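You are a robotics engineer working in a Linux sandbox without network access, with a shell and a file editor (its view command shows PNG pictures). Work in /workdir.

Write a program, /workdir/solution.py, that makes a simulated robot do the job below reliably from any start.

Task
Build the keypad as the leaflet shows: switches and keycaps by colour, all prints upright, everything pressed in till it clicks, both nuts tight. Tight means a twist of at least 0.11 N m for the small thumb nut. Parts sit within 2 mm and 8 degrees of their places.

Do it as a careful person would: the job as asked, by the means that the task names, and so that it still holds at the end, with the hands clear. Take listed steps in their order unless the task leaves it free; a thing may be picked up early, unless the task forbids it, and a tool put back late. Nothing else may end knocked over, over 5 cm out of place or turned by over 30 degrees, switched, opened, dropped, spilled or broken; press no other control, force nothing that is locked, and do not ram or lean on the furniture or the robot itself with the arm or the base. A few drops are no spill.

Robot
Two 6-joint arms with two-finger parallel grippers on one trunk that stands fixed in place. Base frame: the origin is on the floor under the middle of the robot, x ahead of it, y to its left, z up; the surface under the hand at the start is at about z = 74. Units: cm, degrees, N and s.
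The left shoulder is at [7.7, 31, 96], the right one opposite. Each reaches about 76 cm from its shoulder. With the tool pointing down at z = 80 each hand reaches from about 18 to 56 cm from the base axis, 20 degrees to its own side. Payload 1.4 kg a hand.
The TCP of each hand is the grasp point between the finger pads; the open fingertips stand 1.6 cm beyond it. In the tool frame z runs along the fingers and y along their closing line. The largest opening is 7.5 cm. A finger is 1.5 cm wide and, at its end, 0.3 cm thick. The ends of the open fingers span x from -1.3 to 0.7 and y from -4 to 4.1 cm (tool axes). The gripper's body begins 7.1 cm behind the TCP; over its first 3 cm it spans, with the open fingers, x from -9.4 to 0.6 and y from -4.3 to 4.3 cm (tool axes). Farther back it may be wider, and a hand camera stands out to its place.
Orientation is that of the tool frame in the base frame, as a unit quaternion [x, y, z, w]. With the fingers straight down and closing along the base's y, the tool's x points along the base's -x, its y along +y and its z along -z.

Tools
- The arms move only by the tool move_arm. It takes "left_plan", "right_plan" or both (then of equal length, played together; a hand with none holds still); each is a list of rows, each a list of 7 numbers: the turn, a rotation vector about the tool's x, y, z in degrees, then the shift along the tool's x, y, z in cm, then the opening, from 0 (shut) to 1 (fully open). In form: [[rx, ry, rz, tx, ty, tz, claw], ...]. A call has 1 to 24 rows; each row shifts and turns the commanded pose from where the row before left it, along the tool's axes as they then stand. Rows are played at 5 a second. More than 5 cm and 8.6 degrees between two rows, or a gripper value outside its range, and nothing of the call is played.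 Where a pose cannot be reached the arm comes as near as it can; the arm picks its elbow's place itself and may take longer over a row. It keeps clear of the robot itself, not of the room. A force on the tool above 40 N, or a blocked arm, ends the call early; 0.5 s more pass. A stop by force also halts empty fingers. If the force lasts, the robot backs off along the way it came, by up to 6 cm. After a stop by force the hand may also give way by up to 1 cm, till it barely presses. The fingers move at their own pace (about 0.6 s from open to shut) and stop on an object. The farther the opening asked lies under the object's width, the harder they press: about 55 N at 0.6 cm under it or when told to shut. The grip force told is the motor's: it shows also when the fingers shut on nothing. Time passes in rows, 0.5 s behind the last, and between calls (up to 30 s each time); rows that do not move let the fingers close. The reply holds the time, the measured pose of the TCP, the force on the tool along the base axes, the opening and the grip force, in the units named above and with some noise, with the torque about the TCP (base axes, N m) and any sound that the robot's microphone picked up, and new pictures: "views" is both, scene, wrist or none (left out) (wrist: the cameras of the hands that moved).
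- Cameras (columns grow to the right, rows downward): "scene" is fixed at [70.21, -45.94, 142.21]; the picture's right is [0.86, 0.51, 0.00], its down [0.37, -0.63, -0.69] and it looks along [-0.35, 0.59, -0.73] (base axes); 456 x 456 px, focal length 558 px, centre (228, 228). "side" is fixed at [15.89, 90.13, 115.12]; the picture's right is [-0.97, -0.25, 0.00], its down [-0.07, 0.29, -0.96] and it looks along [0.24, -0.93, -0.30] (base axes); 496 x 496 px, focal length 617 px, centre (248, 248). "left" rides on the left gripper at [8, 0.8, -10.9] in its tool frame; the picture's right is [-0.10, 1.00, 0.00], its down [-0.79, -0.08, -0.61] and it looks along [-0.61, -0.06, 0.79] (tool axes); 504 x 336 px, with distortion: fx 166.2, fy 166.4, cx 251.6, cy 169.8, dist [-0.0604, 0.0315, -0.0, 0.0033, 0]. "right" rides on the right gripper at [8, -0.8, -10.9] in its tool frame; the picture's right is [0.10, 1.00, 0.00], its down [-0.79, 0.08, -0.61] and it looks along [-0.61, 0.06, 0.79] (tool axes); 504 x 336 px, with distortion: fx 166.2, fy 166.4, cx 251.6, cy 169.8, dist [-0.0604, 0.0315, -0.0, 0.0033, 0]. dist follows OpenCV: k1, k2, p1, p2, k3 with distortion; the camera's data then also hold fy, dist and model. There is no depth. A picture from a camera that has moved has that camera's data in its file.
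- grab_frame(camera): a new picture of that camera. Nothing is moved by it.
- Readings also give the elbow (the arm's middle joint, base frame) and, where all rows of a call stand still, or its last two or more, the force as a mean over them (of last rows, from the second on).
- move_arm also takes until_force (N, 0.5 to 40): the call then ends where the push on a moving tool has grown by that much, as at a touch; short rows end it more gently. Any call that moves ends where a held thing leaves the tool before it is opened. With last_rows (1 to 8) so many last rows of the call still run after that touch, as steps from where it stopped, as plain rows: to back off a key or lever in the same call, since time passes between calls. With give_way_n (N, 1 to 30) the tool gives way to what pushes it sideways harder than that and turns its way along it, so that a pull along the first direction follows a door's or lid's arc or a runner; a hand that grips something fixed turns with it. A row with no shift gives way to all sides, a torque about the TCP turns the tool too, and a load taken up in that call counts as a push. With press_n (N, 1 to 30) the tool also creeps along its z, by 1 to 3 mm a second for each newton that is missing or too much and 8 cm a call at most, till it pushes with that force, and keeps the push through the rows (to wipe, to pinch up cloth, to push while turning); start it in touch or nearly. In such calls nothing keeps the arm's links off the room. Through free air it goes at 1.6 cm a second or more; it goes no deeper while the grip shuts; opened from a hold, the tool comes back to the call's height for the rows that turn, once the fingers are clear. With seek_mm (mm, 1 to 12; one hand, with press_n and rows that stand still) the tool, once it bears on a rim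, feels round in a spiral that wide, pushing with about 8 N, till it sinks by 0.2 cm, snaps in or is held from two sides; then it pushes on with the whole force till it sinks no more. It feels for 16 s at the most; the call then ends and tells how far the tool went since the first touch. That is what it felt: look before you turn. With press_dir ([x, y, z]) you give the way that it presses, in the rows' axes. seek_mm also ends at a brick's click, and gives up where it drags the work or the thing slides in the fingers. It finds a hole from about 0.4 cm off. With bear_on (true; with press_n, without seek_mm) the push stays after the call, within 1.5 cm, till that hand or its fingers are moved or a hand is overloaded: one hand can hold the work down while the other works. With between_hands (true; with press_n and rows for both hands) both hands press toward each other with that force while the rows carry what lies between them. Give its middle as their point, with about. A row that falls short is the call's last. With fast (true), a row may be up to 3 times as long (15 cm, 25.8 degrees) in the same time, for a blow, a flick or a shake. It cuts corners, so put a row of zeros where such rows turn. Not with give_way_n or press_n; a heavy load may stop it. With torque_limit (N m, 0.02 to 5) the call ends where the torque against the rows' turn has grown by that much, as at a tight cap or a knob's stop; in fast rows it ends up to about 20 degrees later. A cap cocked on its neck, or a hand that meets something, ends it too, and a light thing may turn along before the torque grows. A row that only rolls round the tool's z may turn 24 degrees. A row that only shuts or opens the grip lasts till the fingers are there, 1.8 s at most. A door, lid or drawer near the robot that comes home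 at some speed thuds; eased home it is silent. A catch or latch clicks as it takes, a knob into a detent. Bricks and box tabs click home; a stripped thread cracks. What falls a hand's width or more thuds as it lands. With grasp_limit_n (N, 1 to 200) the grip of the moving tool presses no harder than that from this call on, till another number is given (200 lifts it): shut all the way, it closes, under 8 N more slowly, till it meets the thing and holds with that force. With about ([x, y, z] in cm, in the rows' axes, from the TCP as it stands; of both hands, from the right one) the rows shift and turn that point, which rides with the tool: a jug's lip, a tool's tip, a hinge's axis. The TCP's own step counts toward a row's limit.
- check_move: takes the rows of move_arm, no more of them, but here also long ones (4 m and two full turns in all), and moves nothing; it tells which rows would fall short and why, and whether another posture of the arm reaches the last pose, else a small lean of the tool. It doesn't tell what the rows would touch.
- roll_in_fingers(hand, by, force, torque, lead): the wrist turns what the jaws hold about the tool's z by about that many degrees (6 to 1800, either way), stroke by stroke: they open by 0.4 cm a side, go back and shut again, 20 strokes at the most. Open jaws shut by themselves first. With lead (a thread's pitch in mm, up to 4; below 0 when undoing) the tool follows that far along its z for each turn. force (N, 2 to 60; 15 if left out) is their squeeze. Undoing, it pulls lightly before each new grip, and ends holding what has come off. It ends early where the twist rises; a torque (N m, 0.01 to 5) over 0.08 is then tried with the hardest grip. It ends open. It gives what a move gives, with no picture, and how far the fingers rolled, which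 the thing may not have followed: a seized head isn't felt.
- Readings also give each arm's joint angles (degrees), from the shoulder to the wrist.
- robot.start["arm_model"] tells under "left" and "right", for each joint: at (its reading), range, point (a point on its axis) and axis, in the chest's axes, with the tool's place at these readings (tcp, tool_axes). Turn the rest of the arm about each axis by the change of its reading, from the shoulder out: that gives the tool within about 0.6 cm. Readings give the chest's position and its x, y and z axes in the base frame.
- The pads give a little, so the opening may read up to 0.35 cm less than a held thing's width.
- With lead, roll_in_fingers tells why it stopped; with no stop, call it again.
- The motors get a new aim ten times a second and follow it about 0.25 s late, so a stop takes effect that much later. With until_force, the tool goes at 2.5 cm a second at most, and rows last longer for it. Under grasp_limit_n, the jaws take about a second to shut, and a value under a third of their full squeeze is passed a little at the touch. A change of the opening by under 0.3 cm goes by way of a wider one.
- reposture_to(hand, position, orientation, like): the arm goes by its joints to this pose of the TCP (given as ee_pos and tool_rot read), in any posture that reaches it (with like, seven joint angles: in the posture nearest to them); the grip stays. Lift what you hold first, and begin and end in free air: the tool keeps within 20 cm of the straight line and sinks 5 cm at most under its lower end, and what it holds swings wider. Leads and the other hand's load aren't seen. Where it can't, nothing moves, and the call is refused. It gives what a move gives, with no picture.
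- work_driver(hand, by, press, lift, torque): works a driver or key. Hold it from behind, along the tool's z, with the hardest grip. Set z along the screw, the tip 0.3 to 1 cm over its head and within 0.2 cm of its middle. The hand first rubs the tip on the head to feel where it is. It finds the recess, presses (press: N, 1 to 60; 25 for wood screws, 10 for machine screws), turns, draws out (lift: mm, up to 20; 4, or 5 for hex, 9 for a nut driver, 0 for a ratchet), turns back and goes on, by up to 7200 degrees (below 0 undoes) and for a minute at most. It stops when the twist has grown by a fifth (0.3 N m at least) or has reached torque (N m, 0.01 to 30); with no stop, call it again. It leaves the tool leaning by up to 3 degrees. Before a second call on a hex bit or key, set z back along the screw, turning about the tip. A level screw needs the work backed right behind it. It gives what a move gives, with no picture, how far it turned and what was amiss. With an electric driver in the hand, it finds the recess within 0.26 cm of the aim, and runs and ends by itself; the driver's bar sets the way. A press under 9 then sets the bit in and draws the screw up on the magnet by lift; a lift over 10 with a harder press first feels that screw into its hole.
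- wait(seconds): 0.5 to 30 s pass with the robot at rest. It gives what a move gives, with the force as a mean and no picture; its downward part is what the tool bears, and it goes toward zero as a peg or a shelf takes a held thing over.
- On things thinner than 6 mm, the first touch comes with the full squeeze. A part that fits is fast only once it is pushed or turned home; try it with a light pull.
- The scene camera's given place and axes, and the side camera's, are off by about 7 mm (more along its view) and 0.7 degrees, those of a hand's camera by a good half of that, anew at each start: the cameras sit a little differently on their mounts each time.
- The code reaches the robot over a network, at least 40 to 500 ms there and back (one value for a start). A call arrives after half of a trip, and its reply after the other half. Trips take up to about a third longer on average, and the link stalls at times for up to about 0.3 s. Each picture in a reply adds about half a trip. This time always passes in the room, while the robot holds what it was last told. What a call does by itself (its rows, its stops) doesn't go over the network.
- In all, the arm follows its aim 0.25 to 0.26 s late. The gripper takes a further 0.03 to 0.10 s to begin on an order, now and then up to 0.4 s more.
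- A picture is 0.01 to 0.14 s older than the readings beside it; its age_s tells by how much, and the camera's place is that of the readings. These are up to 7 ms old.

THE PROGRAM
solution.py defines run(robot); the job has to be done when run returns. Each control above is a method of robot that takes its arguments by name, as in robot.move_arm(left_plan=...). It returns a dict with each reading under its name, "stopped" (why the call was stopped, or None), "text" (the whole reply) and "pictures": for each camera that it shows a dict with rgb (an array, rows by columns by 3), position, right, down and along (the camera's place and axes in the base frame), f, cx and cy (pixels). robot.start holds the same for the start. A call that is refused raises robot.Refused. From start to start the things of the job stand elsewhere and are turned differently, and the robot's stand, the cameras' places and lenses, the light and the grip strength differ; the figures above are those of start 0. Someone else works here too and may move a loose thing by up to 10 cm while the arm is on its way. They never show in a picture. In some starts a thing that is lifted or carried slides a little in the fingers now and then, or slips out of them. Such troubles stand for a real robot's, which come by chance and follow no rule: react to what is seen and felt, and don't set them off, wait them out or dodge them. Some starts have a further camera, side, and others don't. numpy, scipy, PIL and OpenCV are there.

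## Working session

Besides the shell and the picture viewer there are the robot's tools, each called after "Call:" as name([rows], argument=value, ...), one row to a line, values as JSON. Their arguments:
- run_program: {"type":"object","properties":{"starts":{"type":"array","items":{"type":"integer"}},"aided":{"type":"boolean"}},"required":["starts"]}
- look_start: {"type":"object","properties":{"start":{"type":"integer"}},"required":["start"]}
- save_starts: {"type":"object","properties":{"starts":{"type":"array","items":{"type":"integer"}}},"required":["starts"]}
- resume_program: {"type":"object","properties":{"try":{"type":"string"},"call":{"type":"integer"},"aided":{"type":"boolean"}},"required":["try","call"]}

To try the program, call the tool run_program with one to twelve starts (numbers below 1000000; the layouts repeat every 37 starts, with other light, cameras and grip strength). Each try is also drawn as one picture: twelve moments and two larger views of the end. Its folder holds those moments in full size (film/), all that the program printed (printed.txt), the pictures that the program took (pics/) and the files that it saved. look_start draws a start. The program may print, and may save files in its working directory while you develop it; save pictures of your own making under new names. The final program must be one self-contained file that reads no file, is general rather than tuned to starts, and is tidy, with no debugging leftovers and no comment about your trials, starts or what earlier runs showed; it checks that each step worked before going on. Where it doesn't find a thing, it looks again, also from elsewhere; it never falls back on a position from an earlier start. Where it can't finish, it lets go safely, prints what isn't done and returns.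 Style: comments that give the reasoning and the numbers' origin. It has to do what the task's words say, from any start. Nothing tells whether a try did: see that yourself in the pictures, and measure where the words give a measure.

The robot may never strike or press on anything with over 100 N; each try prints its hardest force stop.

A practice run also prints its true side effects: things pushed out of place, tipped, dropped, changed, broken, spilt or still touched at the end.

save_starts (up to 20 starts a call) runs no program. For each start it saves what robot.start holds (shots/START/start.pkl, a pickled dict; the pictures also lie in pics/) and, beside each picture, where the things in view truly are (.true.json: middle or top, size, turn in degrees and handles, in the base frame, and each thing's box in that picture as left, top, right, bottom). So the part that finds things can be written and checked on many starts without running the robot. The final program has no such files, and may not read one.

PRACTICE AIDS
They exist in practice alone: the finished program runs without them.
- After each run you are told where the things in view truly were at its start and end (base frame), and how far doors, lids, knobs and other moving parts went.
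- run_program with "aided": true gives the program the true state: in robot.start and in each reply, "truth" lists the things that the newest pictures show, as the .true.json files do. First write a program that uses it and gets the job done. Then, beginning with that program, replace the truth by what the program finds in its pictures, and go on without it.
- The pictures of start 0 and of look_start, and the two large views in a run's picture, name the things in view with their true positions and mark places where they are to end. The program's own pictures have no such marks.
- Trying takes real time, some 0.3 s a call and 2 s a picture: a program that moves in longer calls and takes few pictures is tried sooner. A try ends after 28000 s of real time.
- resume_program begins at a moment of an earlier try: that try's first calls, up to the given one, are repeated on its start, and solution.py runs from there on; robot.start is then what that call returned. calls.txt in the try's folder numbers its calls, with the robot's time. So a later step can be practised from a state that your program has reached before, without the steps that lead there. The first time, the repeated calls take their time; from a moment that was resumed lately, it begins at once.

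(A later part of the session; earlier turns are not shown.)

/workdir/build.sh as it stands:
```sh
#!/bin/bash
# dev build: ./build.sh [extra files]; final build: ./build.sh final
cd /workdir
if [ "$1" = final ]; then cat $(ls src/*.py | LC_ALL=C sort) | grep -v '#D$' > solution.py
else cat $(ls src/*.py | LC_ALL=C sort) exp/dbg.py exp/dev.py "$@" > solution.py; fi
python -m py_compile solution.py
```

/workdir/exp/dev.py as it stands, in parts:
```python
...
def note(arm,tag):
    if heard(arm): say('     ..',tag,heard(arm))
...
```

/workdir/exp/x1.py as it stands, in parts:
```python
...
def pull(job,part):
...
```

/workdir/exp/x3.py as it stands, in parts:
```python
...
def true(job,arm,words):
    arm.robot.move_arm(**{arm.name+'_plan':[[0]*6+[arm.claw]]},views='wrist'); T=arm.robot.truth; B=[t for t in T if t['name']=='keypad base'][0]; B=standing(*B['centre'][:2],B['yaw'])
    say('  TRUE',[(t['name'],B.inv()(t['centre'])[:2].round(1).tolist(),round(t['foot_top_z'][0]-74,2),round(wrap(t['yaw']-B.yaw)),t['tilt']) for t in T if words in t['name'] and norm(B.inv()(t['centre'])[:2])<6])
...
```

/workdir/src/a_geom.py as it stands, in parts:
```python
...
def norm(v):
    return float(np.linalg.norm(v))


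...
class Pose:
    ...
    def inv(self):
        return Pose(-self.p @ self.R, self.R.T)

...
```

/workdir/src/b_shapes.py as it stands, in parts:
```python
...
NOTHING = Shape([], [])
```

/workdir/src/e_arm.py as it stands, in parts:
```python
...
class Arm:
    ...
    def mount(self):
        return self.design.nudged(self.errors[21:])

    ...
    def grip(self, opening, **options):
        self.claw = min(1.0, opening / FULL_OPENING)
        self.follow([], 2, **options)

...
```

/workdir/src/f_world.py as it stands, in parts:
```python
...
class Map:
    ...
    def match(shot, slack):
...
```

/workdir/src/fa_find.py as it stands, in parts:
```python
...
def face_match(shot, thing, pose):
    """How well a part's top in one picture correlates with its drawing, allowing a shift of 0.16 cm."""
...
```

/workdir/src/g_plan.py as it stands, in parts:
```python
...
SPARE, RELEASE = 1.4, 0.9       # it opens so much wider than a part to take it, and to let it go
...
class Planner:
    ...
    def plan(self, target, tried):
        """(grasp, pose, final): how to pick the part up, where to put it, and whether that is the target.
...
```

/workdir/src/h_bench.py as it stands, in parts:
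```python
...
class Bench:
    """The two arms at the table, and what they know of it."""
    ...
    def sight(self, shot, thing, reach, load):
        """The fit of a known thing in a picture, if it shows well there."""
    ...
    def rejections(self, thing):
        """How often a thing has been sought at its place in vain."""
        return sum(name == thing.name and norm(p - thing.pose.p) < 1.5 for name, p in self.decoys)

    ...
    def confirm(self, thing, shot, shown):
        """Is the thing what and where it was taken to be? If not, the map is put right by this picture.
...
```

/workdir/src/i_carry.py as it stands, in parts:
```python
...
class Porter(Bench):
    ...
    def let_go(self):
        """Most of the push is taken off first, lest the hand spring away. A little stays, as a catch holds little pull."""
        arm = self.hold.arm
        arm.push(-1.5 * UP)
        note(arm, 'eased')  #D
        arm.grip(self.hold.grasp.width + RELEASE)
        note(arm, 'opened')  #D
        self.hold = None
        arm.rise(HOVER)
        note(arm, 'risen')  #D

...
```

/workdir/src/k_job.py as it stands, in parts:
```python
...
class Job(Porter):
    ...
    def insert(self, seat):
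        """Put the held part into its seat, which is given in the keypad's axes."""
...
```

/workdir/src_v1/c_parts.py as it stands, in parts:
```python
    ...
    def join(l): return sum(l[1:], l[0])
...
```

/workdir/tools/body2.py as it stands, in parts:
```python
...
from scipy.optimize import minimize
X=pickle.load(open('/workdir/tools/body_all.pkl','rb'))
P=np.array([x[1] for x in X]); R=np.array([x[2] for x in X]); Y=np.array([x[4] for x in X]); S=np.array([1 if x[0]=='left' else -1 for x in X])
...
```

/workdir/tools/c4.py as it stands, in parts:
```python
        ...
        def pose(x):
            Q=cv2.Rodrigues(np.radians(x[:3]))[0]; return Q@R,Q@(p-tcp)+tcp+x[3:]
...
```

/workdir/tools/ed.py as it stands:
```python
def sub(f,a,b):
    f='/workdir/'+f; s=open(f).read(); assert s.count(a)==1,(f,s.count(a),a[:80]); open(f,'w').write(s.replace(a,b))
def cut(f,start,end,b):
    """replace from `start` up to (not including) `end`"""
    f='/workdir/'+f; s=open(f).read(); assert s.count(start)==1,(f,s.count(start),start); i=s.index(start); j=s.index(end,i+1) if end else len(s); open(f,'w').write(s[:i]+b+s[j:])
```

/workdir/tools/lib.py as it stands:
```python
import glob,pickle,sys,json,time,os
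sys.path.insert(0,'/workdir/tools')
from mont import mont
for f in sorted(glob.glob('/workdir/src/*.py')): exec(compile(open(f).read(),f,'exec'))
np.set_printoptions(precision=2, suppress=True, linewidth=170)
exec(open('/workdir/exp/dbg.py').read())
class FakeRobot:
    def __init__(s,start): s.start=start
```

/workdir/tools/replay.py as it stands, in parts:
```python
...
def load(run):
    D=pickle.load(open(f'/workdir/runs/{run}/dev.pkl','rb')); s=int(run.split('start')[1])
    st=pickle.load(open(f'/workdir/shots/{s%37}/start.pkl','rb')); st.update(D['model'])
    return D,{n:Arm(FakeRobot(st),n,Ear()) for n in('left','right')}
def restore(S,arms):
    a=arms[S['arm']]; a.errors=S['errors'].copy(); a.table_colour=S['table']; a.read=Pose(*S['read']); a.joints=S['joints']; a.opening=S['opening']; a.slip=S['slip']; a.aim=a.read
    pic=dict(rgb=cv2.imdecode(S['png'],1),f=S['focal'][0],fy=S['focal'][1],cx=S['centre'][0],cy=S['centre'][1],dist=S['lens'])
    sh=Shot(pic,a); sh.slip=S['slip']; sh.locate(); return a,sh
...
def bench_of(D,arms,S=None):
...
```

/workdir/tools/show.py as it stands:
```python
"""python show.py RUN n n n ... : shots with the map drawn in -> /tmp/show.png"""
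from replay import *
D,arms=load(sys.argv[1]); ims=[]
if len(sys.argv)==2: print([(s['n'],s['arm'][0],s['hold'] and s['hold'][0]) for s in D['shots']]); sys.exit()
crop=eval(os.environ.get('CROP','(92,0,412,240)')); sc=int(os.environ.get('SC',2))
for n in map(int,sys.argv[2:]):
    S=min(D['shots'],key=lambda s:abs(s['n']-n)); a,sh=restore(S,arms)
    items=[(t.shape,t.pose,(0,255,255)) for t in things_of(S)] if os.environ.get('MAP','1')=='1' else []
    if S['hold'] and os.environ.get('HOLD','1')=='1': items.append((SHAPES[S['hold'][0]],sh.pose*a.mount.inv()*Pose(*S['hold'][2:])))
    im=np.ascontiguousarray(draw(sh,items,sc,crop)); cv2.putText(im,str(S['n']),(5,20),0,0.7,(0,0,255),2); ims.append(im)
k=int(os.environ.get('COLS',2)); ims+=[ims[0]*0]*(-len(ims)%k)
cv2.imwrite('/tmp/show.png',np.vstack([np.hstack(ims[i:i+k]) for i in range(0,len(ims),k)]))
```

```bash
cd /workdir; grep -h "TROUBLE" runs/037_*/log.txt | sed -E 's/\[n .*//; s/(blue|green|yellow|orange|red|white) //' | sort | uniq -c | sort -rn; grep -h END runs/037_*/log.txt; grep -n "controller" runs/037_start1029/log.txt | cut -c1-150
```

```text
     15   TROUBLE the switch is not where it was 
      6   TROUBLE the cap does not click 
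      4   TROUBLE the left arm was stopped on its way 
      3   TROUBLE the nut has slipped 
      3   TROUBLE the fingers do not come to their place 
      3   TROUBLE the cap is not where it was 
      2   TROUBLE the switch had fallen 
      2   TROUBLE the right arm was stopped on its way 
      2   TROUBLE the print of the cap points another way 
      2   TROUBLE the jaws did not close on the switch as they should 
      2   TROUBLE the controller is not where it was 
      2   TROUBLE the controller finds no hole 
      2   TROUBLE the cap had fallen 
      2   TROUBLE a finger stands on something 
      1   TROUBLE the switch has slipped 
      1   TROUBLE the switch does not click 
      1   TROUBLE the plate has slipped 
      1   TROUBLE the plate does not lie flat on its studs 
      1   TROUBLE the nut is not where it was 
      1   TROUBLE the jaws did not close on the cap as they should 
      1   TROUBLE the controller has slipped 
END [n 1106 t 2020 real 3124 cpu 98 loose 0]
END [n 1722 t 2526 real 3774 cpu 176 loose 1]
END [n 1097 t 1652 real 2490 cpu 103 loose 0]
END [n 1650 t 2642 real 3561 cpu 236 loose 0]
END [n 913 t 1490 real 2302 cpu 91 loose 0]
END [n 1111 t 2003 real 2904 cpu 95 loose 0]
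END [n 1021 t 1613 real 2569 cpu 89 loose 0]
END [n 1404 t 2356 real 3245 cpu 147 loose 0]
END [n 1254 t 1977 real 3127 cpu 92 loose 0]
END [n 1225 t 1874 real 2887 cpu 124 loose 0]
END [n 1027 t 1557 real 2557 cpu 109 loose 0]
180:PART controller [59.16 -4.04 73.99 yaw 66.4 tilt 0.2] votes [0.25 2.49] [n 410 t 762 real 1355 cpu 38 loose 0]
181:  plan controller cost 4.43 right 180 39 (0, 0, 0) ('via', '[40.80 -14.60 74.00 yaw 180.0 tilt 0.0]', 'right', 180, 8, 0)
182:  identify controller -> controller 0.88 votes [0.28 2.94]
187:PART controller [40.57 -14.62 74.00 yaw -179.9 tilt 0.0] votes [2.94 0.28] [n 427 t 787 real 1385 cpu 40 loose 0]
188:  plan controller cost 0.56 right 180 8 (0, 0, 0) direct
189:  identify controller -> controller 0.95 votes [3.54 0.33]
250:  TROUBLE the controller finds no hole [n 520 t 931 real 1609 cpu 43 loose 0]
252:PART controller [40.95 -14.31 74.00 yaw -179.6 tilt 0.0] votes [3.54 0.33] [n 527 t 942 real 1623 cpu 43 loose 0]
253:  plan controller cost 2.05 right 180 8 (0, 0, 0) direct
254:  identify controller -> controller 0.79 votes [4.08 0.38]
319:  TROUBLE the controller finds no hole [n 618 t 1084 real 1861 cpu 46 loose 0]
321:PART controller [40.46 -14.35 74.00 yaw -179.2 tilt 0.0] votes [4.08 0.38] [n 625 t 1095 real 1874 cpu 46 loose 0]
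322:  plan controller cost 3.24 right 270 0 (0, 0, 0) ('via', '[40.80 -14.60 74.00 yaw 30.0 tilt 0.0]', 'right', 0, 0, 0)
323:  identify controller -> controller 1.36 votes [4.85 0.44]
328:PART controller [40.82 -14.54 74.00 yaw 30.6 tilt 0.0] votes [4.85 0.44] [n 642 t 1120 real 1907 cpu 49 loose 0]
329:  plan controller cost 0.76 right 0 0 (0, 0, 0) direct
330:  identify controller -> controller 0.70 votes [5.05 0.6 ]
341:  IN controller right residual [-0.04 -0.1   0.19] [ 0.04 -0.1  -0.2 ] [n 663 t 1150 real 1955 cpu 51 loose -1]
```

```bash
cd /workdir; cat /tmp/smoke3.txt | tail -3; for r in 037_start1028 037_start1030 037_start1022 037_start1032 $(ls runs | grep ^035); do python - $r <<'E'
import sys,re
L=open(f'/workdir/runs/{sys.argv[1]}/log.txt').read().split('\n')
for i,l in enumerate(L):
    if 'TAKE OUT' in l and 'cap' in l:
        j=max(k for k in range(i) if L[k].startswith('  IN '))
        p=max(k for k in range(j) if L[k].startswith('  plan '))
        e=min(k for k in range(j,i+1) if 'poke' in L[k] or 'TAKE' in L[k])
        print('==',sys.argv[1]); print('\n'.join(x[:150] for x in [L[p]]+[y for y in L[p+1:e+1] if 'identify' not in y and ' pad ' not in y][-11:]))
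E
done
```

```text
CRASH AttributeError("'types.SimpleNamespace' object has no attribute 'project'")
== 037_start1028
  plan orange cap cost 1.72 right 180 16 (0, 0, 0) direct
  grip 1.71 off [ 0.09  0.09 -0.08] F [1.4 0.8 1.1]
  in hand 7 1.00 1.00 [-0.03  0.08  0.03] [ 0.   -0.01 -0.01]
  in hand 1 1.00 0.86 [-0.13 -0.    0.79] [0.   0.01 0.  ]
   ref aim [-0.25 -0.56] at [-0.24 -0.53 -0.12] F 4.00 
   tap aim [0. 0.] at [-0.03 -0.17 -0.1 ] F 4.30 
   tap aim [0. 0.] at [-0.05 -0.04 -0.31] F 3.00 
  IN orange cap right residual [ 0.02  0.02 -0.08] [ 0.04 -0.02  0.07] [n 994 t 1735 real 2500 cpu 109 loose 0]
  lowered 0 [ 0.02 -0.06  0.07] [0.04 0.02 0.11]
  lowered 1 [ 0.17 -0.04 -0.09] [0.04 0.09 0.09]
   touch orange cap right 16 [-0.06  0.24  0.39] F [ 0.4  0.6 -0.1] 
   poke 8 orange cap [-0.22  0.7   0.99] F [2.2 0.7 5.6]  [n 1006 t 1750 real 2518 cpu 109 loose 0]
== 037_start1028
  plan orange cap cost 1.54 right 0 -8 (0, 0, 0) direct
  lowered 0 [ 0.03 -0.88 -0.05] [0.45 0.1  0.02]
  lowered 1 [-0.11 -0.17  0.07] [ 0.09 -0.03 -0.  ]
  grip 1.71 off [-0.1  -0.02 -0.01] F [ 1.  -0.3  1.4]
  in hand 7 1.00 1.00 [ 0.1   0.09 -0.03] [0.06 0.01 0.  ]
  in hand 1 0.88 0.78 [0.01 0.03 0.42] [ 0.    0.01 -0.  ]
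   ref aim [-0.24 -0.56] at [-0.31 -0.43 -0.17] F 4.10 
   tap aim [0. 0.] at [-0.09 -0.02 -0.31] F 3.50 
  IN orange cap right residual [ 0.06 -0.05 -0.09] [-0.04 -0.05  0.09] [n 1132 t 1942 real 2746 cpu 122 loose 0]
  lowered 0 [-0.22  0.13  0.18] [-0.09 -0.01  0.05]
   touch orange cap right -8 [0.02 0.21 0.57] F [-0.7 -0.8  0.5] 
   poke 8 orange cap [-0.27  0.7   1.06] F [0.  0.5 4.9]  [n 1141 t 1954 real 2763 cpu 123 loose 0]
== 037_start1030
  plan orange cap cost 1.86 right 180 16 (0, 0, 0) direct
  lowered 1 [-0.08  0.26  0.09] [-0.07 -0.02 -0.02]
  grip 1.69 off [-0.02  0.07  0.03] F [-1.1  0.2  0.3]
  in hand 7 1.00 1.00 [-0.03  0.05  0.4 ] [-0.12  0.01 -0.01]
  in hand 1 0.87 0.81 [-0.19 -0.03  0.31] [-0.01 -0.02 -0.  ]
   ref aim [-0.35 -0.5 ] at [-0.27 -0.47 -0.09] F 2.80 
   tap aim [0. 0.] at [-0.07 -0.06 -0.3 ] F 2.20 
  IN orange cap right residual [ 0.02  0.03 -0.1 ] [ 0.05 -0.03  0.09] [n 875 t 1391 real 2256 cpu 86 loose 0]
  lowered 0 [ 0.49 -0.45  0.04] [0.25 0.14 0.26]
  lowered 1 [ 0.03 -0.12  0.1 ] [ 0.06 -0.01  0.05]
   touch orange cap right 16 [-0.07  0.19  0.48] F [ 0.2 -0.1  0.5] 
   poke 8 orange cap [-0.27  0.19  0.78] F [1.1 1.7 9.3]  [n 886 t 1403 real 2272 cpu 86 loose 0]
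== 037_start1022
  plan red cap cost 0.20 left 0 0 (0, 0, 0) direct
  lowered 0 [-0.21  0.07  0.12] [-0.05  0.04  0.11]
  lowered 1 [-0.22  0.08 -0.12] [ 0.1  -0.04  0.06]
  grip 1.70 off [-0.06  0.09 -0.06] F [ 0.  -0.1  0.5]
  in hand 7 1.00 1.00 [-0.26  0.05  0.89] [-0.17 -0.   -0.  ]
  in hand 1 1.00 0.79 [-0.04 -0.    0.08] [0.01 0.   0.  ]
   ref aim [-0.33 -0.51] at [-0.26 -0.57  0.24] F 3.50 
   tap aim [0. 0.] at [-0.17 -0.07 -0.54] F 1.20 
  IN red cap left residual [-0.02 -0.19  0.16] [ 0.02 -0.19 -0.15] [n 1048 t 1723 real 2469 cpu 135 loose 0]
     .. eased heard: pop
  TAKE OUT red cap
== 037_start1022
  plan white cap cost 1.49 right 180 16 (0, 0, 0) direct
   tap aim [-0.15  0.  ] at [-0.07  0.03  0.08] F 2.80 
   tap aim [ 0.12 -0.02] at [ 0.08 -0.04  0.08] F 3.90 
  in hand 7 0.56 0.98 [-0.07 -0.02 -0.03] [-0.06 -0.01  0.01]
   ref aim [-0.33 -0.51] at [-0.33 -0.6  -0.24] F 2.10 
   ref aim [ 0.37 -0.49] at [ 0.45 -0.33  0.06] F 3.60 
   tap aim [-0.12 -0.08] at [-0.15 -0.4  -0.4 ] F 2.10 
  IN white cap right residual [ 0.43  0.17 -0.1 ] [ 0.44 -0.16 -0.02] [n 1205 t 1948 real 2776 cpu 148 loose 0]
  lowered 0 [-0.37  0.51  0.01] [-0.24 -0.13 -0.03]
  lowered 1 [ 0.19 -0.21  0.06] [ 0.08 -0.03 -0.1 ]
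   touch white cap right 16 [ 0.46 -0.04  0.05] F [-0.2  0.4  1.8] 
   poke 8 white cap [ 0.42 -0.14  0.21] F [0.5 0.9 5.8]  [n 1223 t 1968 real 2810 cpu 148 loose 0]
== 037_start1032
  plan green cap cost 1.10 right 180 8 (0, 0, 0) direct
  lowered 0 [ 0.07  0.01 -0.28] [ 0.32 -0.27  0.12]
  lowered 1 [-0.34  0.33  0.25] [0.01 0.03 0.04]
  grip 1.69 off [-0.02  0.   -0.04] F [-0.1  0.3 -0.5]
  in hand 7 1.00 1.00 [ 0.11 -0.09  0.07] [ 0.34  0.   -0.  ]
  in hand 1 1.00 1.00 [ 0.01 -0.04  0.31] [ 0.01 -0.   -0.  ]
   ref aim [-0.36 -0.49] at [-0.51 -0.57 -0.18] F 2.40 
   tap aim [0. 0.] at [-0.08 -0.05 -0.18] F 2.10 
   tap aim [0.02 0.03] at [ 0.01 -0.12 -0.22] F 1.50 
  IN green cap right residual [ 0.09 -0.06 -0.17] [0.12 0.06 0.15] [n 1283 t 1939 real 3005 cpu 167 loose 1]
     .. risen heard: pop
  TAKE OUT green cap
== 037_start1032
  plan yellow cap cost 0.00 left 0 0 (0, 0, 0) direct
  lowered 0 [-0.07 -0.08 -0.19] [ 0.04 -0.08 -0.05]
  grip 1.71 off [ 0.01 -0.09  0.05] F [-0.8  2.  -0.4]
  refit 0.52 11 -> 0.37 14 [ 0.1 -0.3 -0. ]
  in hand 7 1.00 1.00 [ 0.1   0.07 -0.2 ] [ 0.    0.01 -0.01]
  in hand 1 0.53 1.00 [ 0.03 -0.02  0.03] [0.03 0.01 0.  ]
   ref aim [-0.36 -0.49] at [-0.5  -0.22 -0.76] F -0.30 
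   ref aim [ 0.34 -0.51] at [ 0.16 -0.16 -0.65] F 0.20 
  IN yellow cap left residual [-0.12  0.17  0.26] [ 0.12  0.18 -0.26] [n 1378 t 2063 real 3160 cpu 176 loose 1]
  lowered 0 [-0.14  0.   -0.07] [ 0.07 -0.04  0.06]
   touch yellow cap left 0 [0.2  0.21 0.6 ] F [ 0.2 -0.2  0.4] 
   poke 8 yellow cap [0.1  0.3  0.68] F [-1.   0.4  3.8]  [n 1388 t 2074 real 3172 cpu 176 loose 1]
== 037_start1032
  plan yellow cap cost 1.10 right 180 8 (0, 0, 0) direct
  lowered 0 [ 0.16 -0.73  0.18] [0.5  0.18 0.11]
  lowered 1 [0.09 0.28 0.29] [0.02 0.07 0.01]
  grip 1.71 off [-0.    0.08 -0.01] F [-0.5 -0.4  0.5]
  in hand 7 1.00 1.00 [-0.03 -0.07  0.41] [0.04 0.02 0.01]
  in hand 1 1.00 1.00 [-0.14 -0.03  0.38] [ 0.02 -0.02 -0.  ]
   ref aim [-0.36 -0.49] at [-0.68 -0.49 -0.44] F 1.50 
   ref aim [ 0.34 -0.51] at [ 0.13 -0.63 -0.46] F 1.90 
   tap aim [0. 0.] at [-0.07 -0.25 -0.37] F 1.30 
  IN yellow cap right residual [ 0.25  0.02 -0.05] [ 0.26 -0.02  0.01] [n 1497 t 2214 real 3346 cpu 188 loose 1]
     .. risen heard: pop
  TAKE OUT yellow cap
== 037_start1032
  plan yellow cap cost 1.50 left 0 0 (0, 0, 0) direct
  lowered 0 [ 0.05 -0.1   0.13] [ 0.16 -0.1  -0.  ]
  grip 1.73 off [-0.19 -0.01  0.  ] F [-0.1  0.5  4. ]
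  in hand 7 1.00 1.00 [ 0.11 -0.08 -0.41] [ 0.01 -0.    0.01]
  in hand 1 0.85 1.00 [ 0.12 -0.   -0.35] [ 0.02 -0.    0.  ]
   ref aim [-0.36 -0.49] at [-0.76 -0.1  -1.12] F 1.20 
   ref aim [ 0.34 -0.51] at [ 0.13 -0.57 -0.59] F 4.10 
   tap aim [0. 0.] at [-0.2   0.34 -0.79] F 1.60 
  IN yellow cap left residual [ 0.41 -0.23  0.41] [-0.42 -0.24 -0.39] [n 1878 t 2708 real 4066 cpu 235 loose 2]
     .. risen heard: pop
  TAKE OUT yellow cap
```

```bash
cd /workdir; python - <<'E'
import glob,re,collections
C=collections.Counter(); N=collections.Counter(); caps=collections.defaultdict(list)
for f in sorted(glob.glob('runs/03[57]_*/log.txt')):
    L=open(f).read().split('\n'); plan=None
    for i,l in enumerate(L):
        m=re.match(r'  plan .* cost \S+ (\w+) (\S+) (\S+) .*direct',l)
        if m: plan=m.groups()
        m=re.match(r'  IN (.*) (left|right) residual',l)
        if m:
            kind=m[1].split()[-1]; key=(kind,int(plan[1])%180 if kind in('display','controller') else '')
            N[key]+=1; j=i+1
            while L[j].startswith('     ..'):
                C[key,L[j].strip()[3:]]+=1; j+=1
            if kind=='cap':
                t=[x for x in L[j:j+6] if 'touch' in x]
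                if t and 'snap' not in L[i-1]:
                    z=float(re.findall(r'\[([^\]]*)\]',t[0])[0].split()[2]); caps[plan[0],int(plan[2])].append(z)
print(N)
for k in sorted(C,key=str): print(k,C[k])
for k in sorted(caps): print(k,len(caps[k]),'gone',sum(z>0.33 for z in caps[k]))
E
cat tools/smoke.py | head -60
```

```text
Counter({('switch', ''): 143, ('cap', ''): 142, ('nut', ''): 49, ('knob', ''): 44, ('plate', ''): 26, ('board', ''): 24, ('controller', 0): 24, ('display', 0): 17, ('display', 90): 7})
(('cap', ''), 'eased heard: pop') 1
(('cap', ''), 'risen heard: pop') 4
(('controller', 0), 'eased heard: pop') 1
(('controller', 0), 'opened heard: pop') 10
(('controller', 0), 'risen heard: pop') 1
(('display', 0), 'opened heard: pop') 5
(('display', 90), 'opened heard: pop') 1
(('display', 90), 'risen heard: pop') 1
(('switch', ''), 'eased heard: pop') 8
(('switch', ''), 'eased heard: snap') 5
(('switch', ''), 'opened heard: pop') 4
(('switch', ''), 'opened heard: snap') 2
('left', -16) 1 gone 0
('left', -8) 2 gone 0
('left', 0) 52 gone 1
('left', 8) 18 gone 0
('left', 16) 9 gone 0
('left', 24) 3 gone 0
('right', -8) 1 gone 1
('right', 0) 7 gone 0
('right', 8) 19 gone 0
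('right', 16) 16 gone 2
('right', 24) 6 gone 0
('right', 32) 2 gone 0
"""Runs the job's logic on a stand-in robot with random outcomes, only to catch Python errors."""
import sys,os,random,types,pickle
os.makedirs('/tmp/smoke_start1',exist_ok=True); os.chdir('/tmp/smoke_start1'); open('log.txt','w')
exec(open('/workdir/solution.py').read())
seed=int(sys.argv[1]); random.seed(seed); R=random.random
D=pickle.load(open('/workdir/runs/026_start74/dev.pkl','rb')); st=pickle.load(open('/workdir/shots/0/start.pkl','rb')); st.update(D['model'])
class Robot:
    class Refused(Exception): pass
    def __init__(s):
        s.start=st; s.state=dict(st); s.aim={n:Pose(st[n+'_ee_pos'],Rotation.from_quat(st[n+'_tool_rot']).as_matrix()) for n in('left','right')}; s.job=None
    def move_arm(s,views=None,**kw):
        n='left' if 'left_plan' in kw else 'right'; rows=kw[n+'_plan']; assert 0<len(rows)<=24; f=3 if kw.get('fast') else 1
        for r in rows:
            assert norm(r[:3])<=8.6*f and norm(r[3:6])<=5*f and 0<=r[6]<=1,r
            s.aim[n]=s.aim[n]*Pose(r[3:6],turn(np.radians(r[:3])))
        fr=sys._getframe(); names=[]
        while fr: names.append(fr.f_code.co_name); (fr.f_code.co_name=='close_on') and setattr(s,'w',fr.f_locals['grasp'].width-0.1); fr=fr.f_back
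        j=s.job; w=rows[-1][6]*7.5
        if w==0: w=s.w if ('close_on' in names or j.hold) else (1.45 if R()<0.9 else 0) if ('run_down' in names or 'slacken' in names) else 0
        text=''
        if ('press_in' in names or 'poke' in names and 'press' in names) and (j.hold.thing.kind not in('board','plate','nut') if j.hold else True) and R()<0.35 and (j.loose>0 or 'mend' not in names): text='heard: snap'
        if ('let_go' in names or 'poke' in names) and 'rise' in names and j.seated and R()<0.03: text='heard: pop'
        stop='the torque grew' if kw.get('torque_limit') and R()<0.7 else None
        P=s.aim[n]; a=[a for a in j.arms if a.name==n][0]; q=list(s.state[n+'_joint angles']); jj=a.chain.inverse(P,a.joints)[0]
        for k,i in enumerate(Chain.JOINTS): q[i]=jj[k]
        if 'tap' in names: P=P.raised(1.0+(-0.3 if R()<0.3 else 0.05)); P=Pose([*P.p[:2],s.tz+(-0.35 if R()<0.3 else -0.05)],P.R) if hasattr(s,'tz') else P
        s.state.update({n+'_ee_pos':P.p,n+'_tool_rot':Rotation.from_matrix(P.R).as_quat(),n+'_joint angles':q,n+'_grip_width':w,'text':text,'stopped':stop}); return dict(s.state)
    def check_move(s,**kw): return {**s.state,'text':''}
    def reposture_to(s,hand,position,orientation,like):
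        s.aim[hand]=Pose(position,Rotation.from_quat(orientation).as_matrix()); return {**s.state,'text':''}
rob=Robot(); rob.state['time_s']=0
_t=Tapper.__init__
def ti(s,hold,goal,f): rob.tz=goal.p[2]; _t(s,hold,goal,f)
Tapper.__init__=ti
def survey(j):
    rob.job=j; j.world=types.SimpleNamespace(things=[],add=lambda t:j.world.things.append(t),drop=lambda t:t in j.world.things and j.world.things.remove(t))
    te=j.terrain; te.bound=te.likely=te.roof=te.bound*0+TABLE; te.edge=15
    for k,c,p,Rm,v,_ in D['shots'][13]['things']:
        t=j.pad if k=='base' else Thing(k,Pose(),c); t.pose=Pose(p,Rm); t.sure=True; j.world.things.append(t)
Job.survey=survey
shot=types.SimpleNamespace(long={},slip=np.zeros(6))
Job.look=lambda j,arm,thing=None,load=None:(shot,R()<0.97)
def confirm(j,t,s,shown): t.sure=True; return True
Job.confirm=confirm
def search(j,place,turn=0):
    if R()<0.6: return [shot]
    for k,c in j.missing(): t=Thing(k,standing(33+10*R(),20),c); t.sure=True; j.world.things.append(t)
Job.search=search
Job.spot_stray=lambda j,k,c,s: Stray(k,c,Pose([35,15,74.8],about_z(360*R())@about_x(random.choice([90,100,140,180])))) if R()<0.6 else None
Hold.fit=lambda h,s,sl=0:types.SimpleNamespace(pose=h.pose,share=0.9 if R()<0.97 else 0)
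Job.check_level=lambda j,p:None
_c=Planner.cramp
Planner.cramp=lambda p:_c(p) if R()<0.85 else 30
dump=lambda j:None
run(rob)
```

```bash
cd /workdir; cat > /tmp/e2.py <<'E'
import sys; sys.path.insert(0,'/workdir/tools')
from ed import *
C='src/i_carry.py'
sub(C,'''        """Most of the push is taken off first, lest the hand spring away. A little stays, as a catch holds little pull."""
''','''        """Most of the push is taken off first, lest the hand spring away. A little stays, as a catch holds little pull.
        A brush of the rising fingers tips a cap off its stem, so for that they open as far as the modules allow."""
''')
sub(C,'''        arm.grip(self.hold.grasp.width + RELEASE)
        note(arm, 'opened')''','''        arm.grip(self.hold.grasp.width + (1.7 if self.hold.thing.kind == 'cap' else RELEASE))
        note(arm, 'opened')''')
sub('tools/smoke.py','dump=lambda j:None','dump=lambda j:None\nface_match=lambda *a:None if R()<0.3 else 0.9')
sub('tools/smoke.py',"        text=''\n","        if 'tap' in names and R()<0.04: w=random.choice([0,1.0,2.5])\n        text=''\n")
E
python /tmp/e2.py; ./build.sh; (timeout 110 python tools/smoke.py 3 > /tmp/smoke3.txt 2>&1 &); grep -h -B3 "stopped on its way" runs/037_*/log.txt | cut -c1-220; sleep 60; cat /tmp/smoke3.txt; grep -c . /tmp/smoke_start1/log.txt; grep "SLIPS\|HIGH\|CRASH\|caught\|second look" /tmp/smoke_start1/log.txt | cut -c1-60 | sort | uniq -c | sort -rn | head -20; tail -2 /tmp/smoke_start1/log.txt
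```

```text
  grip 1.43 off [-0.04 -0.09 -0.08] F [0.3 0.2 1.4]
  in hand 7 0.90 1.00 [-0.06 -0.1   0.56] [0.03 0.01 0.01]
  !! 499 ["left hand out of reach, approached as far as the arm can: row 3 (row 3: the arm can't take that pose from this posture; short by 0.6 cm and 0.0 degrees)"]
  TROUBLE the left arm was stopped on its way [n 499 t 854 real 1393 cpu 47 loose 0]
--
  grip 1.43 off [ 0.02 -0.07 -0.04] F [ 0.1 -0.4  0.9]
  in hand 7 0.82 0.99 [-0.06  0.26  0.2 ] [ 0.07 -0.   -0.  ]
  !! 437 ['stopped in row 20 (left hand): the held thing left the tool; the commanded pose is now the measured one']
  TROUBLE the left arm was stopped on its way [n 437 t 868 real 1444 cpu 44 loose 0]
--
  grip 1.71 off [-0.09  0.01  0.09] F [-1.   0.  -0.1]
  in hand 7 1.00 1.00 [-0.04 -0.06 -0.1 ] [ 0.07 -0.    0.01]
  !! 1244 ['stopped in row 10 (right hand): the held thing left the tool; the commanded pose is now the measured one']
  TROUBLE the right arm was stopped on its way [n 1244 t 2109 real 2950 cpu 132 loose 0]
--
  grip 1.44 off [-0.01  0.06  0.03] F [ 1.  -0.2 -0.3]
  in hand 7 0.70 1.00 [0.12 0.09 0.08] [0.03 0.   0.  ]
  !! 608 ['stopped in row 13 (left hand): the held thing left the tool; the commanded pose is now the measured one']
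  TROUBLE the left arm was stopped on its way [n 608 t 1037 real 1822 cpu 87 loose 0]
--
  grip 1.44 off [0.01 0.03 0.06] F [-0.3 -0.6  0.2]
  in hand 7 0.67 1.00 [-0.   -0.2   1.86] [0.87 0.05 0.  ]
  !! 631 ['stopped in row 10 (left hand): the held thing left the tool; the commanded pose is now the measured one']
  TROUBLE the left arm was stopped on its way [n 631 t 1064 real 1853 cpu 89 loose 0]
--
  grip 1.71 off [ 0.03 -0.08  0.02] F [ 0.2 -0.9  1.1]
  in hand 7 1.00 1.00 [ 0.22 -0.09  0.17] [0.09 0.04 0.01]
  !! 1826 ['stopped in row 8 (right hand): the held thing left the tool; the commanded pose is now the measured one']
  TROUBLE the right arm was stopped on its way [n 1826 t 2639 real 3931 cpu 229 loose 2]
441
      3   second look [-0.   0.  -2.5]
      3   SLIPS OVER SEAT 1.00
      2   second look [-0.  -0.  -2.5]
      1   second look [ 0.01 -0.   -2.5 ]
      1   second look [ 0.  -0.  -2.5]
      1   second look [ 0.   0.  -2.5]
   poke 8 white cap [0.52 0.59 2.18] F [-0.4  0.2 -0.3] heard: snap [n 942 t 0 real 56 cpu 57 loose -1]
PART knob [50.43 3.53 74.00 yaw -0.0 tilt 0.0] votes [0.] [n 944 t 0 real 56 cpu 57 loose 0]
```

```bash
cd /workdir; cat > /tmp/t1.py <<'E'
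import sys; sys.path.insert(0,'/workdir/tools')
from replay import *
say=print
for run,n in (('037_start1028',789),('037_start1028',644),('037_start1032',663),('037_start1024',535)):
    D,arms=load(run); S=min(D['shots'],key=lambda s:abs(s['n']-n)); a,sh=restore(S,arms); B=bench_of(D,arms,S); sh.long={}
    B.decoys=[]; B.clues=[]; B.rejections=lambda t:Bench.rejections(B,t); B.world.drop=lambda t:0; B.review=lambda s:0
    B.terrain.crowded=lambda p:False
    tool=sh.pose*a.mount.inv(); t=min([t for t in B.world.things if t is not B.pad],key=lambda t:norm(t.pose.p-tool.p))
    fits=[Bench.sight(B,sh,u,6,NOTHING) for u in B.world.things]
    f=Bench.sight(B,sh,t,6,NOTHING); t.pose=f.pose; t.sure=True
    print(t.name,face_match(sh,t,t.pose),Bench.confirm(B,t,sh,True))
E
python /tmp/t1.py; python - <<'E'
import os
print([r for r in sorted(os.listdir('/workdir/runs')) if 'start' in r and int(r.split('start')[1])%37==21])
E
```

```text
white switch 0.8728799223899841 True
white switch 0.7966042757034302 True
yellow switch None False
white switch 0.8496881127357483 True
['033_start58']
```

```bash
cd /workdir; sed -n 1,75p runs/033_start58/log.txt | cut -c1-200; ls shots/21 shots/21/pics; python - <<'E'
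import json
for t in json.load(open([f for f in __import__('glob').glob('/workdir/shots/21/pics/*scene*.true.json')][0])):
    print(t if not isinstance(t,dict) else {k:t[k] for k in t if k in('name','centre','yaw','tilt','foot_top_z')})
E
```

```text
mount left 1.00
mount right 1.00
  adopt plate [27.69 -15.72 75.25 yaw -7.2 tilt 0.8]
  adopt board [49.40 3.01 75.00 yaw -80.9 tilt 6.7]
  adopt base [34.21 2.46 74.16 yaw -91.3 tilt 0.4]
  adopt yellow cap [37.08 -12.88 74.00 yaw 19.3 tilt 0.0] 0.80
  missing [('display', 'navy'), ('controller', 'purple'), ('cap', 'red'), ('cap', 'white')]
PART board [49.54 2.97 75.03 yaw -80.7 tilt 7.1] votes [0.] [n 33 t 78 real 123 cpu 14 loose 0]
  plan board cost 6.79 left 0 8 (-4, 0, 0) direct
  lowered 0 [-0.19 -0.76  0.18] [ 0.22 -0.17  0.24]
  lowered 1 [ 0.09 -0.09  0.01] [ 0.08 -0.03  0.15]
  lowered 2 [-0.38 -0.27  0.01] [ 0.11 -0.04  0.2 ]
  lowered 3 [-0.5  -0.77 -0.14] [ 0.28 -0.23  0.17]
  lowered 4 [ 0.01 -0.01  0.01] [-0.02 -0.06 -0.09]
  grip 5.47 off [-0.05 -0.04  0.09] F [-1.1  0.6  0.8]
  in hand  0.90 0.90 118 [-0.1  -0.59  0.01] [ 0.02  0.   -0.01]
  pad [34.46 2.50 74.05 yaw -91.4 tilt 0.2] (0.81, 109) slip [ 0.04 -0.   -0.1 ] [ 0.03  0.04 -0.01] [n 63 t 144 real 196 cpu 19 loose 0]
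  in hand  0.95 0.95 123 [-0.13  0.33  0.1 ] [ 0.03  0.   -0.03]
   ref aim [-0.35  0.01] at [-0.31 -0.03  0.05] F 5.30 
   tap aim [0. 0.] at [-0.01 -0.1   0.03] F 5.50 
   tap aim [0.   0.03] at [ 0.01  0.08 -0.18] F 2.90 
   press sunk 0.34 of 1.48 F [-1.7  0.3 12.2] 
   tap aim [-0.02  0.  ] at [ 0.03  0.02 -0.2 ] F 3.60 
   press sunk 0.33 of 1.48 F [-2.1  1.1 10.3] 
   tap aim [-0.1  0. ] at [ 0.01  0.09 -0.19] F 3.40 
   press sunk 0.35 of 1.48 F [-1.7  0.1  9.4] 
   tap aim [-0.1  0. ] at [-0.06  0.04 -0.21] F 2.90 
   press sunk 0.36 of 1.48 F [-1.1  0.6 10.9] 
   tap aim [ 0.1  -0.05] at [ 0.03  0.08 -0.18] F 3.60 
   press sunk 0.33 of 1.48 F [-0.7  0.1 10.9] 
   tap aim [ 0.1  -0.08] at [ 0.03  0.14 -0.17] F 2.40 
   press sunk 0.38 of 1.48 F [-2.3  0.3 11.9] 
   tap aim [ 0.1  -0.08] at [-0.05  0.06 -0.2 ] F 3.60 
   press sunk 0.33 of 1.48 F [-1.6  0.6 10.8] 
   tap aim [ 0.1  -0.08] at [ 0.03 -0.08 -0.22] F 2.90 
   press sunk 0.38 of 1.48 F [-1.1  0.1 11.8] 
   tap aim [-0.12 -0.05] at [-0.08 -0.08 -0.18] F 2.90 
   press sunk 0.35 of 1.48 F [-0.4  0.5 10. ] 
   tap aim [ 0.15 -0.03] at [ 0.06 -0.06 -0.2 ] F 4.70 
   press sunk 0.38 of 1.48 F [-1.1  0.2 11.2] 
   tap aim [0.17 0.  ] at [ 0.06  0.   -0.24] F 3.30 
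   press sunk 0.37 of 1.48 F [-0.7 -1.4 11.2] 
   tap aim [-0.17  0.  ] at [-0.03  0.03 -0.21] F 2.60 
   press sunk 0.38 of 1.48 F [-0.9  0.3 11.2] 
  pad [34.47 2.50 74.05 yaw -91.3 tilt 0.2] (0.74, 95) slip [-0.08  0.04 -0.13] [ 0.02  0.03 -0.02] [n 100 t 213 real 304 cpu 20 loose 0]
  in hand  0.94 0.94 122 [-0.25 -0.14  0.11] [ 0.   -0.   -0.02]
   ref aim [-0.35  0.01] at [-0.31  0.09  0.03] F 5.20 
   tap aim [-0.17  0.  ] at [-0.25  0.13  0.04] F 5.40 
   tap aim [0.17 0.  ] at [ 0.23 -0.07  0.06] F 4.60 
   tap aim [-0.17 -0.03] at [-0.07  0.01 -0.16] F 3.20 
   press sunk 0.34 of 1.48 F [-0.8 -0.1 10.4] 
   tap aim [0.17 0.08] at [ 0.08  0.06 -0.17] F 4.00 
   press sunk 0.32 of 1.48 F [-1.1  1.4  9.1] 
   tap aim [-0.17 -0.05] at [ 0.01 -0.12 -0.15] F 2.20 
   press sunk 0.37 of 1.48 F [-0.7  0.5 10.1] 
   tap aim [-0.2  -0.03] at [-0.07 -0.06 -0.22] F 2.70 
   press sunk 0.35 of 1.48 F [-0.9  1.2 12.8] 
   tap aim [-0.2  -0.03] at [-0.08 -0.04 -0.21] F 3.10 
   press sunk 0.33 of 1.48 F [-0.2  0.6 11.5] 
   tap aim [0.2  0.08] at [-0.01  0.09 -0.21] F 2.50 
   press sunk 0.35 of 1.48 F [-1.   1.  11.9] 
   tap aim [0.2  0.08] at [ 0.05  0.05 -0.19] F 3.90 
   press sunk 0.37 of 1.48 F [-1.2  1.1 11.7] 
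   tap aim [-0.2  -0.03] at [-0.07 -0.03 -0.21] F 4.10 
   press sunk 0.34 of 1.48 F [-1.4  1.3 10.4] 
   tap aim [0.2  0.08] at [ 0.14 -0.1   0.13] F 5.40 
   tap aim [-0.23 -0.03] at [-0.09 -0.   -0.22] F 3.60 
   press sunk 0.35 of 1.48 F [-0.7  0.7 10.3] 
   tap aim [0.2 0.1] at [ 0.05  0.09 -0.19] F 3.30 
   press sunk 0.34 of 1.48 F [-1.4  0.3  9.6] 
  pad [34.46 2.49 74.05 yaw -91.3 tilt 0.2] (0.7, 90) slip [-0.03  0.08 -0.04] [ 0.01 -0.01 -0.01] [n 149 t 299 real 433 cpu 20 loose 0]
  in hand  0.95 0.95 123 [ 0.06 -1.18 -0.02] [-0.02 -0.01 -0.06]
   ref aim [-0.35  0.01] at [-0.32 -0.01  0.02] F 3.30 
   tap aim [0.2 0.1] at [ 0.38 -0.03  0.  ] F 6.00 
   tap aim [-0.23 -0.05] at [-0.11 -0.04 -0.22] F 3.90 
shots/21:
pics
start.pkl

shots/21/pics:
000_left.json
000_left.png
000_left.true.json
000_right.json
000_right.png
000_right.true.json
000_scene.json
000_scene.png
000_scene.true.json
000_side.json
000_side.png
000_side.true.json
time_s
things
```

```bash
cd /workdir; python - <<'E'
import json
for t in json.load(open('/workdir/shots/21/pics/000_scene.true.json'))['things']:
    print({k:t[k] for k in t if k in('name','centre','yaw','tilt','foot_top_z')})
E
cd tools; python show.py 033_start58 | tr -d "'" | cut -c1-500; python - <<'E'
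import cv2
a=cv2.imread('/workdir/shots/21/pics/000_scene.png'); b=cv2.imread('/workdir/shots/21/pics/000_side.png')
import numpy as np
cv2.imwrite('/tmp/a.png',np.hstack([cv2.resize(a[150:400,100:400],(720,600),interpolation=cv2.INTER_CUBIC),cv2.resize(b[230:430,60:300],(720,600),interpolation=cv2.INTER_CUBIC)]))
E
MAP=0 HOLD=0 CROP="(92,0,412,240)" python show.py 033_start58 9 37 58 63
```

```text
{'name': 'keypad base', 'centre': [36.0, 2.8, 75.7], 'yaw': -90.0, 'tilt': 0, 'foot_top_z': [74.0, 77.3]}
{'name': 'keypad circuit board', 'centre': [51.0, 3.5, 76.1], 'yaw': -79.0, 'tilt': 7, 'foot_top_z': [74.0, 78.2]}
{'name': 'switch plate', 'centre': [29.9, -15.4, 75.4], 'yaw': -6.0, 'tilt': 1, 'foot_top_z': [75.1, 75.7]}
{'name': 'small thumb nut', 'centre': [45.0, 25.1, 74.5], 'yaw': -51.0, 'tilt': 0, 'foot_top_z': [74.0, 75.1]}
{'name': 'black knob', 'centre': [25.3, 24.2, 74.7], 'yaw': 85.0, 'tilt': 0, 'foot_top_z': [74.0, 75.5]}
{'name': 'small thumb nut', 'centre': [54.6, -21.8, 74.5], 'yaw': 100.0, 'tilt': 0, 'foot_top_z': [74.0, 75.1]}
{'name': 'black knob', 'centre': [53.2, -8.5, 74.7], 'yaw': 35.0, 'tilt': 0, 'foot_top_z': [74.0, 75.5]}
{'name': 'blue display module', 'centre': [28.3, 3.6, 74.6], 'yaw': 51.0, 'tilt': 0, 'foot_top_z': [74.0, 75.3]}
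{'name': 'purple controller module', 'centre': [52.6, 6.0, 74.9], 'yaw': -108.0, 'tilt': 6, 'foot_top_z': [74.0, 75.9]}
{'name': 'blue key switch', 'centre': [40.3, 21.4, 74.8], 'yaw': -146.0, 'tilt': 0, 'foot_top_z': [74.0, 75.5]}
{'name': 'blue keycap', 'centre': [46.4, -3.7, 74.5], 'yaw': -46.0, 'tilt': 0, 'foot_top_z': [74.0, 75.1]}
{'name': 'green key switch', 'centre': [42.6, 8.9, 74.8], 'yaw': -82.0, 'tilt': 0, 'foot_top_z': [74.0, 75.5]}
{'name': 'green keycap', 'centre': [42.5, -1.9, 74.5], 'yaw': -80.0, 'tilt': 0, 'foot_top_z': [74.0, 75.1]}
{'name': 'yellow key switch', 'centre': [50.4, 17.1, 74.8], 'yaw': 147.0, 'tilt': 0, 'foot_top_z': [74.0, 75.5]}
{'name': 'yellow keycap', 'centre': [39.2, -12.4, 74.5], 'yaw': -69.0, 'tilt': 0, 'foot_top_z': [74.0, 75.1]}
{'name': 'orange key switch', 'centre': [29.6, 12.3, 74.8], 'yaw': -91.0, 'tilt': 0, 'foot_top_z': [74.0, 75.5]}
[(33, l, None), (33, l, None), (33, l, None), (33, l, None), (33, l, None), (33, l, None), (33, l, None), (33, r, None), (33, r, None), (33, r, None), (33, r, None), (33, r, None), (33, r, None), (33, r, None), (38, l, None), (61, l, board), (63, l, board), (100, l, board), (149, l, board), (206, l, None), (209, l, None), (212, l, None), (215, l, None), (218, l, None), (222, l, None), (226, l, None), (229, l, None), (232, l, None), (235, l, None), (238, l, None), (241, l, None), (244, l, None), 
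```

View /tmp/show.png

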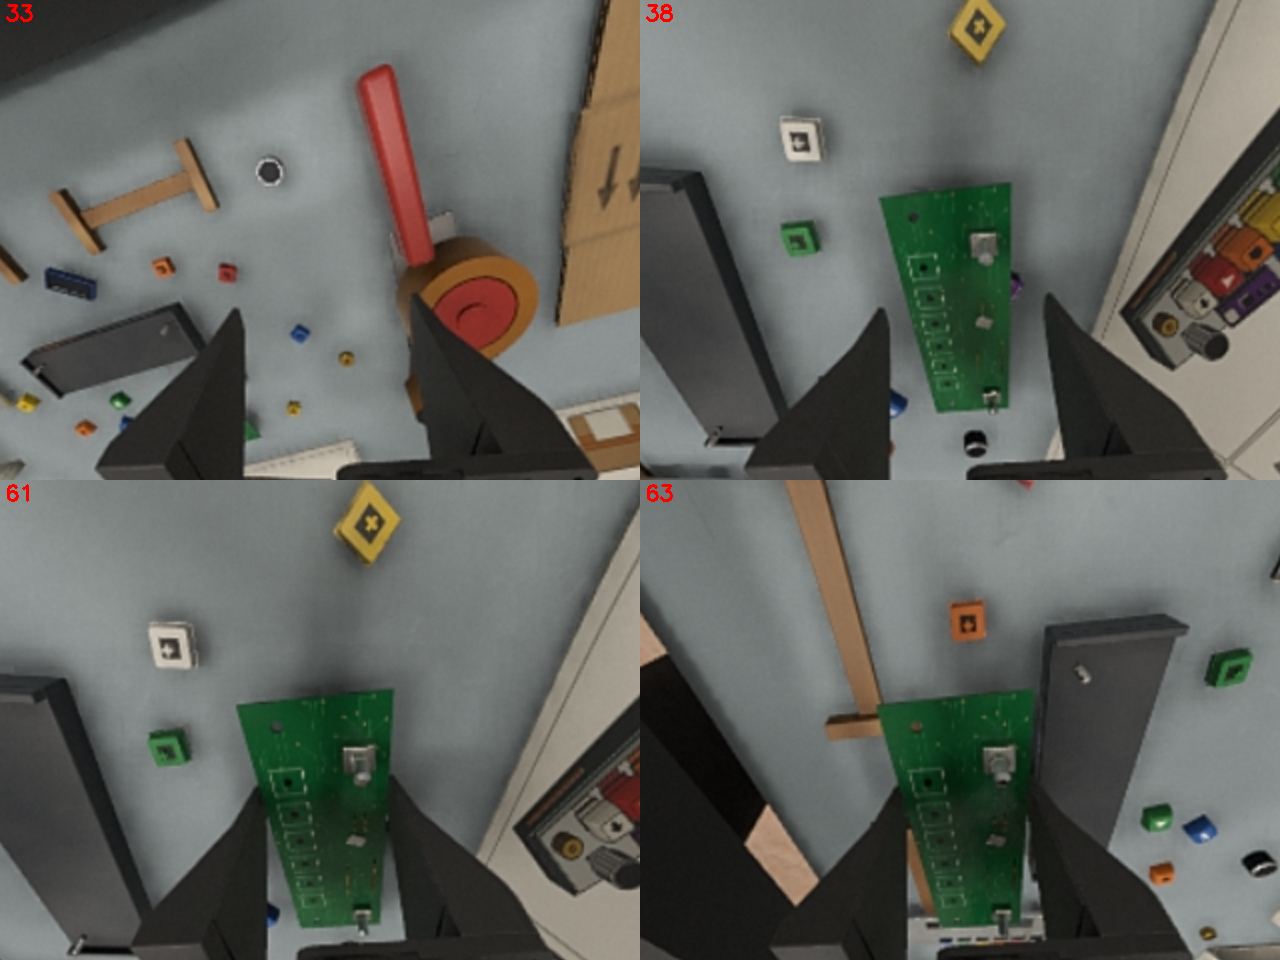

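```bash
cd /workdir; ./build.sh; rm -rf old/src_038; cp -r src old/src_038; cat /tmp/smoke3.txt
```

```text
The keypad is built.
```

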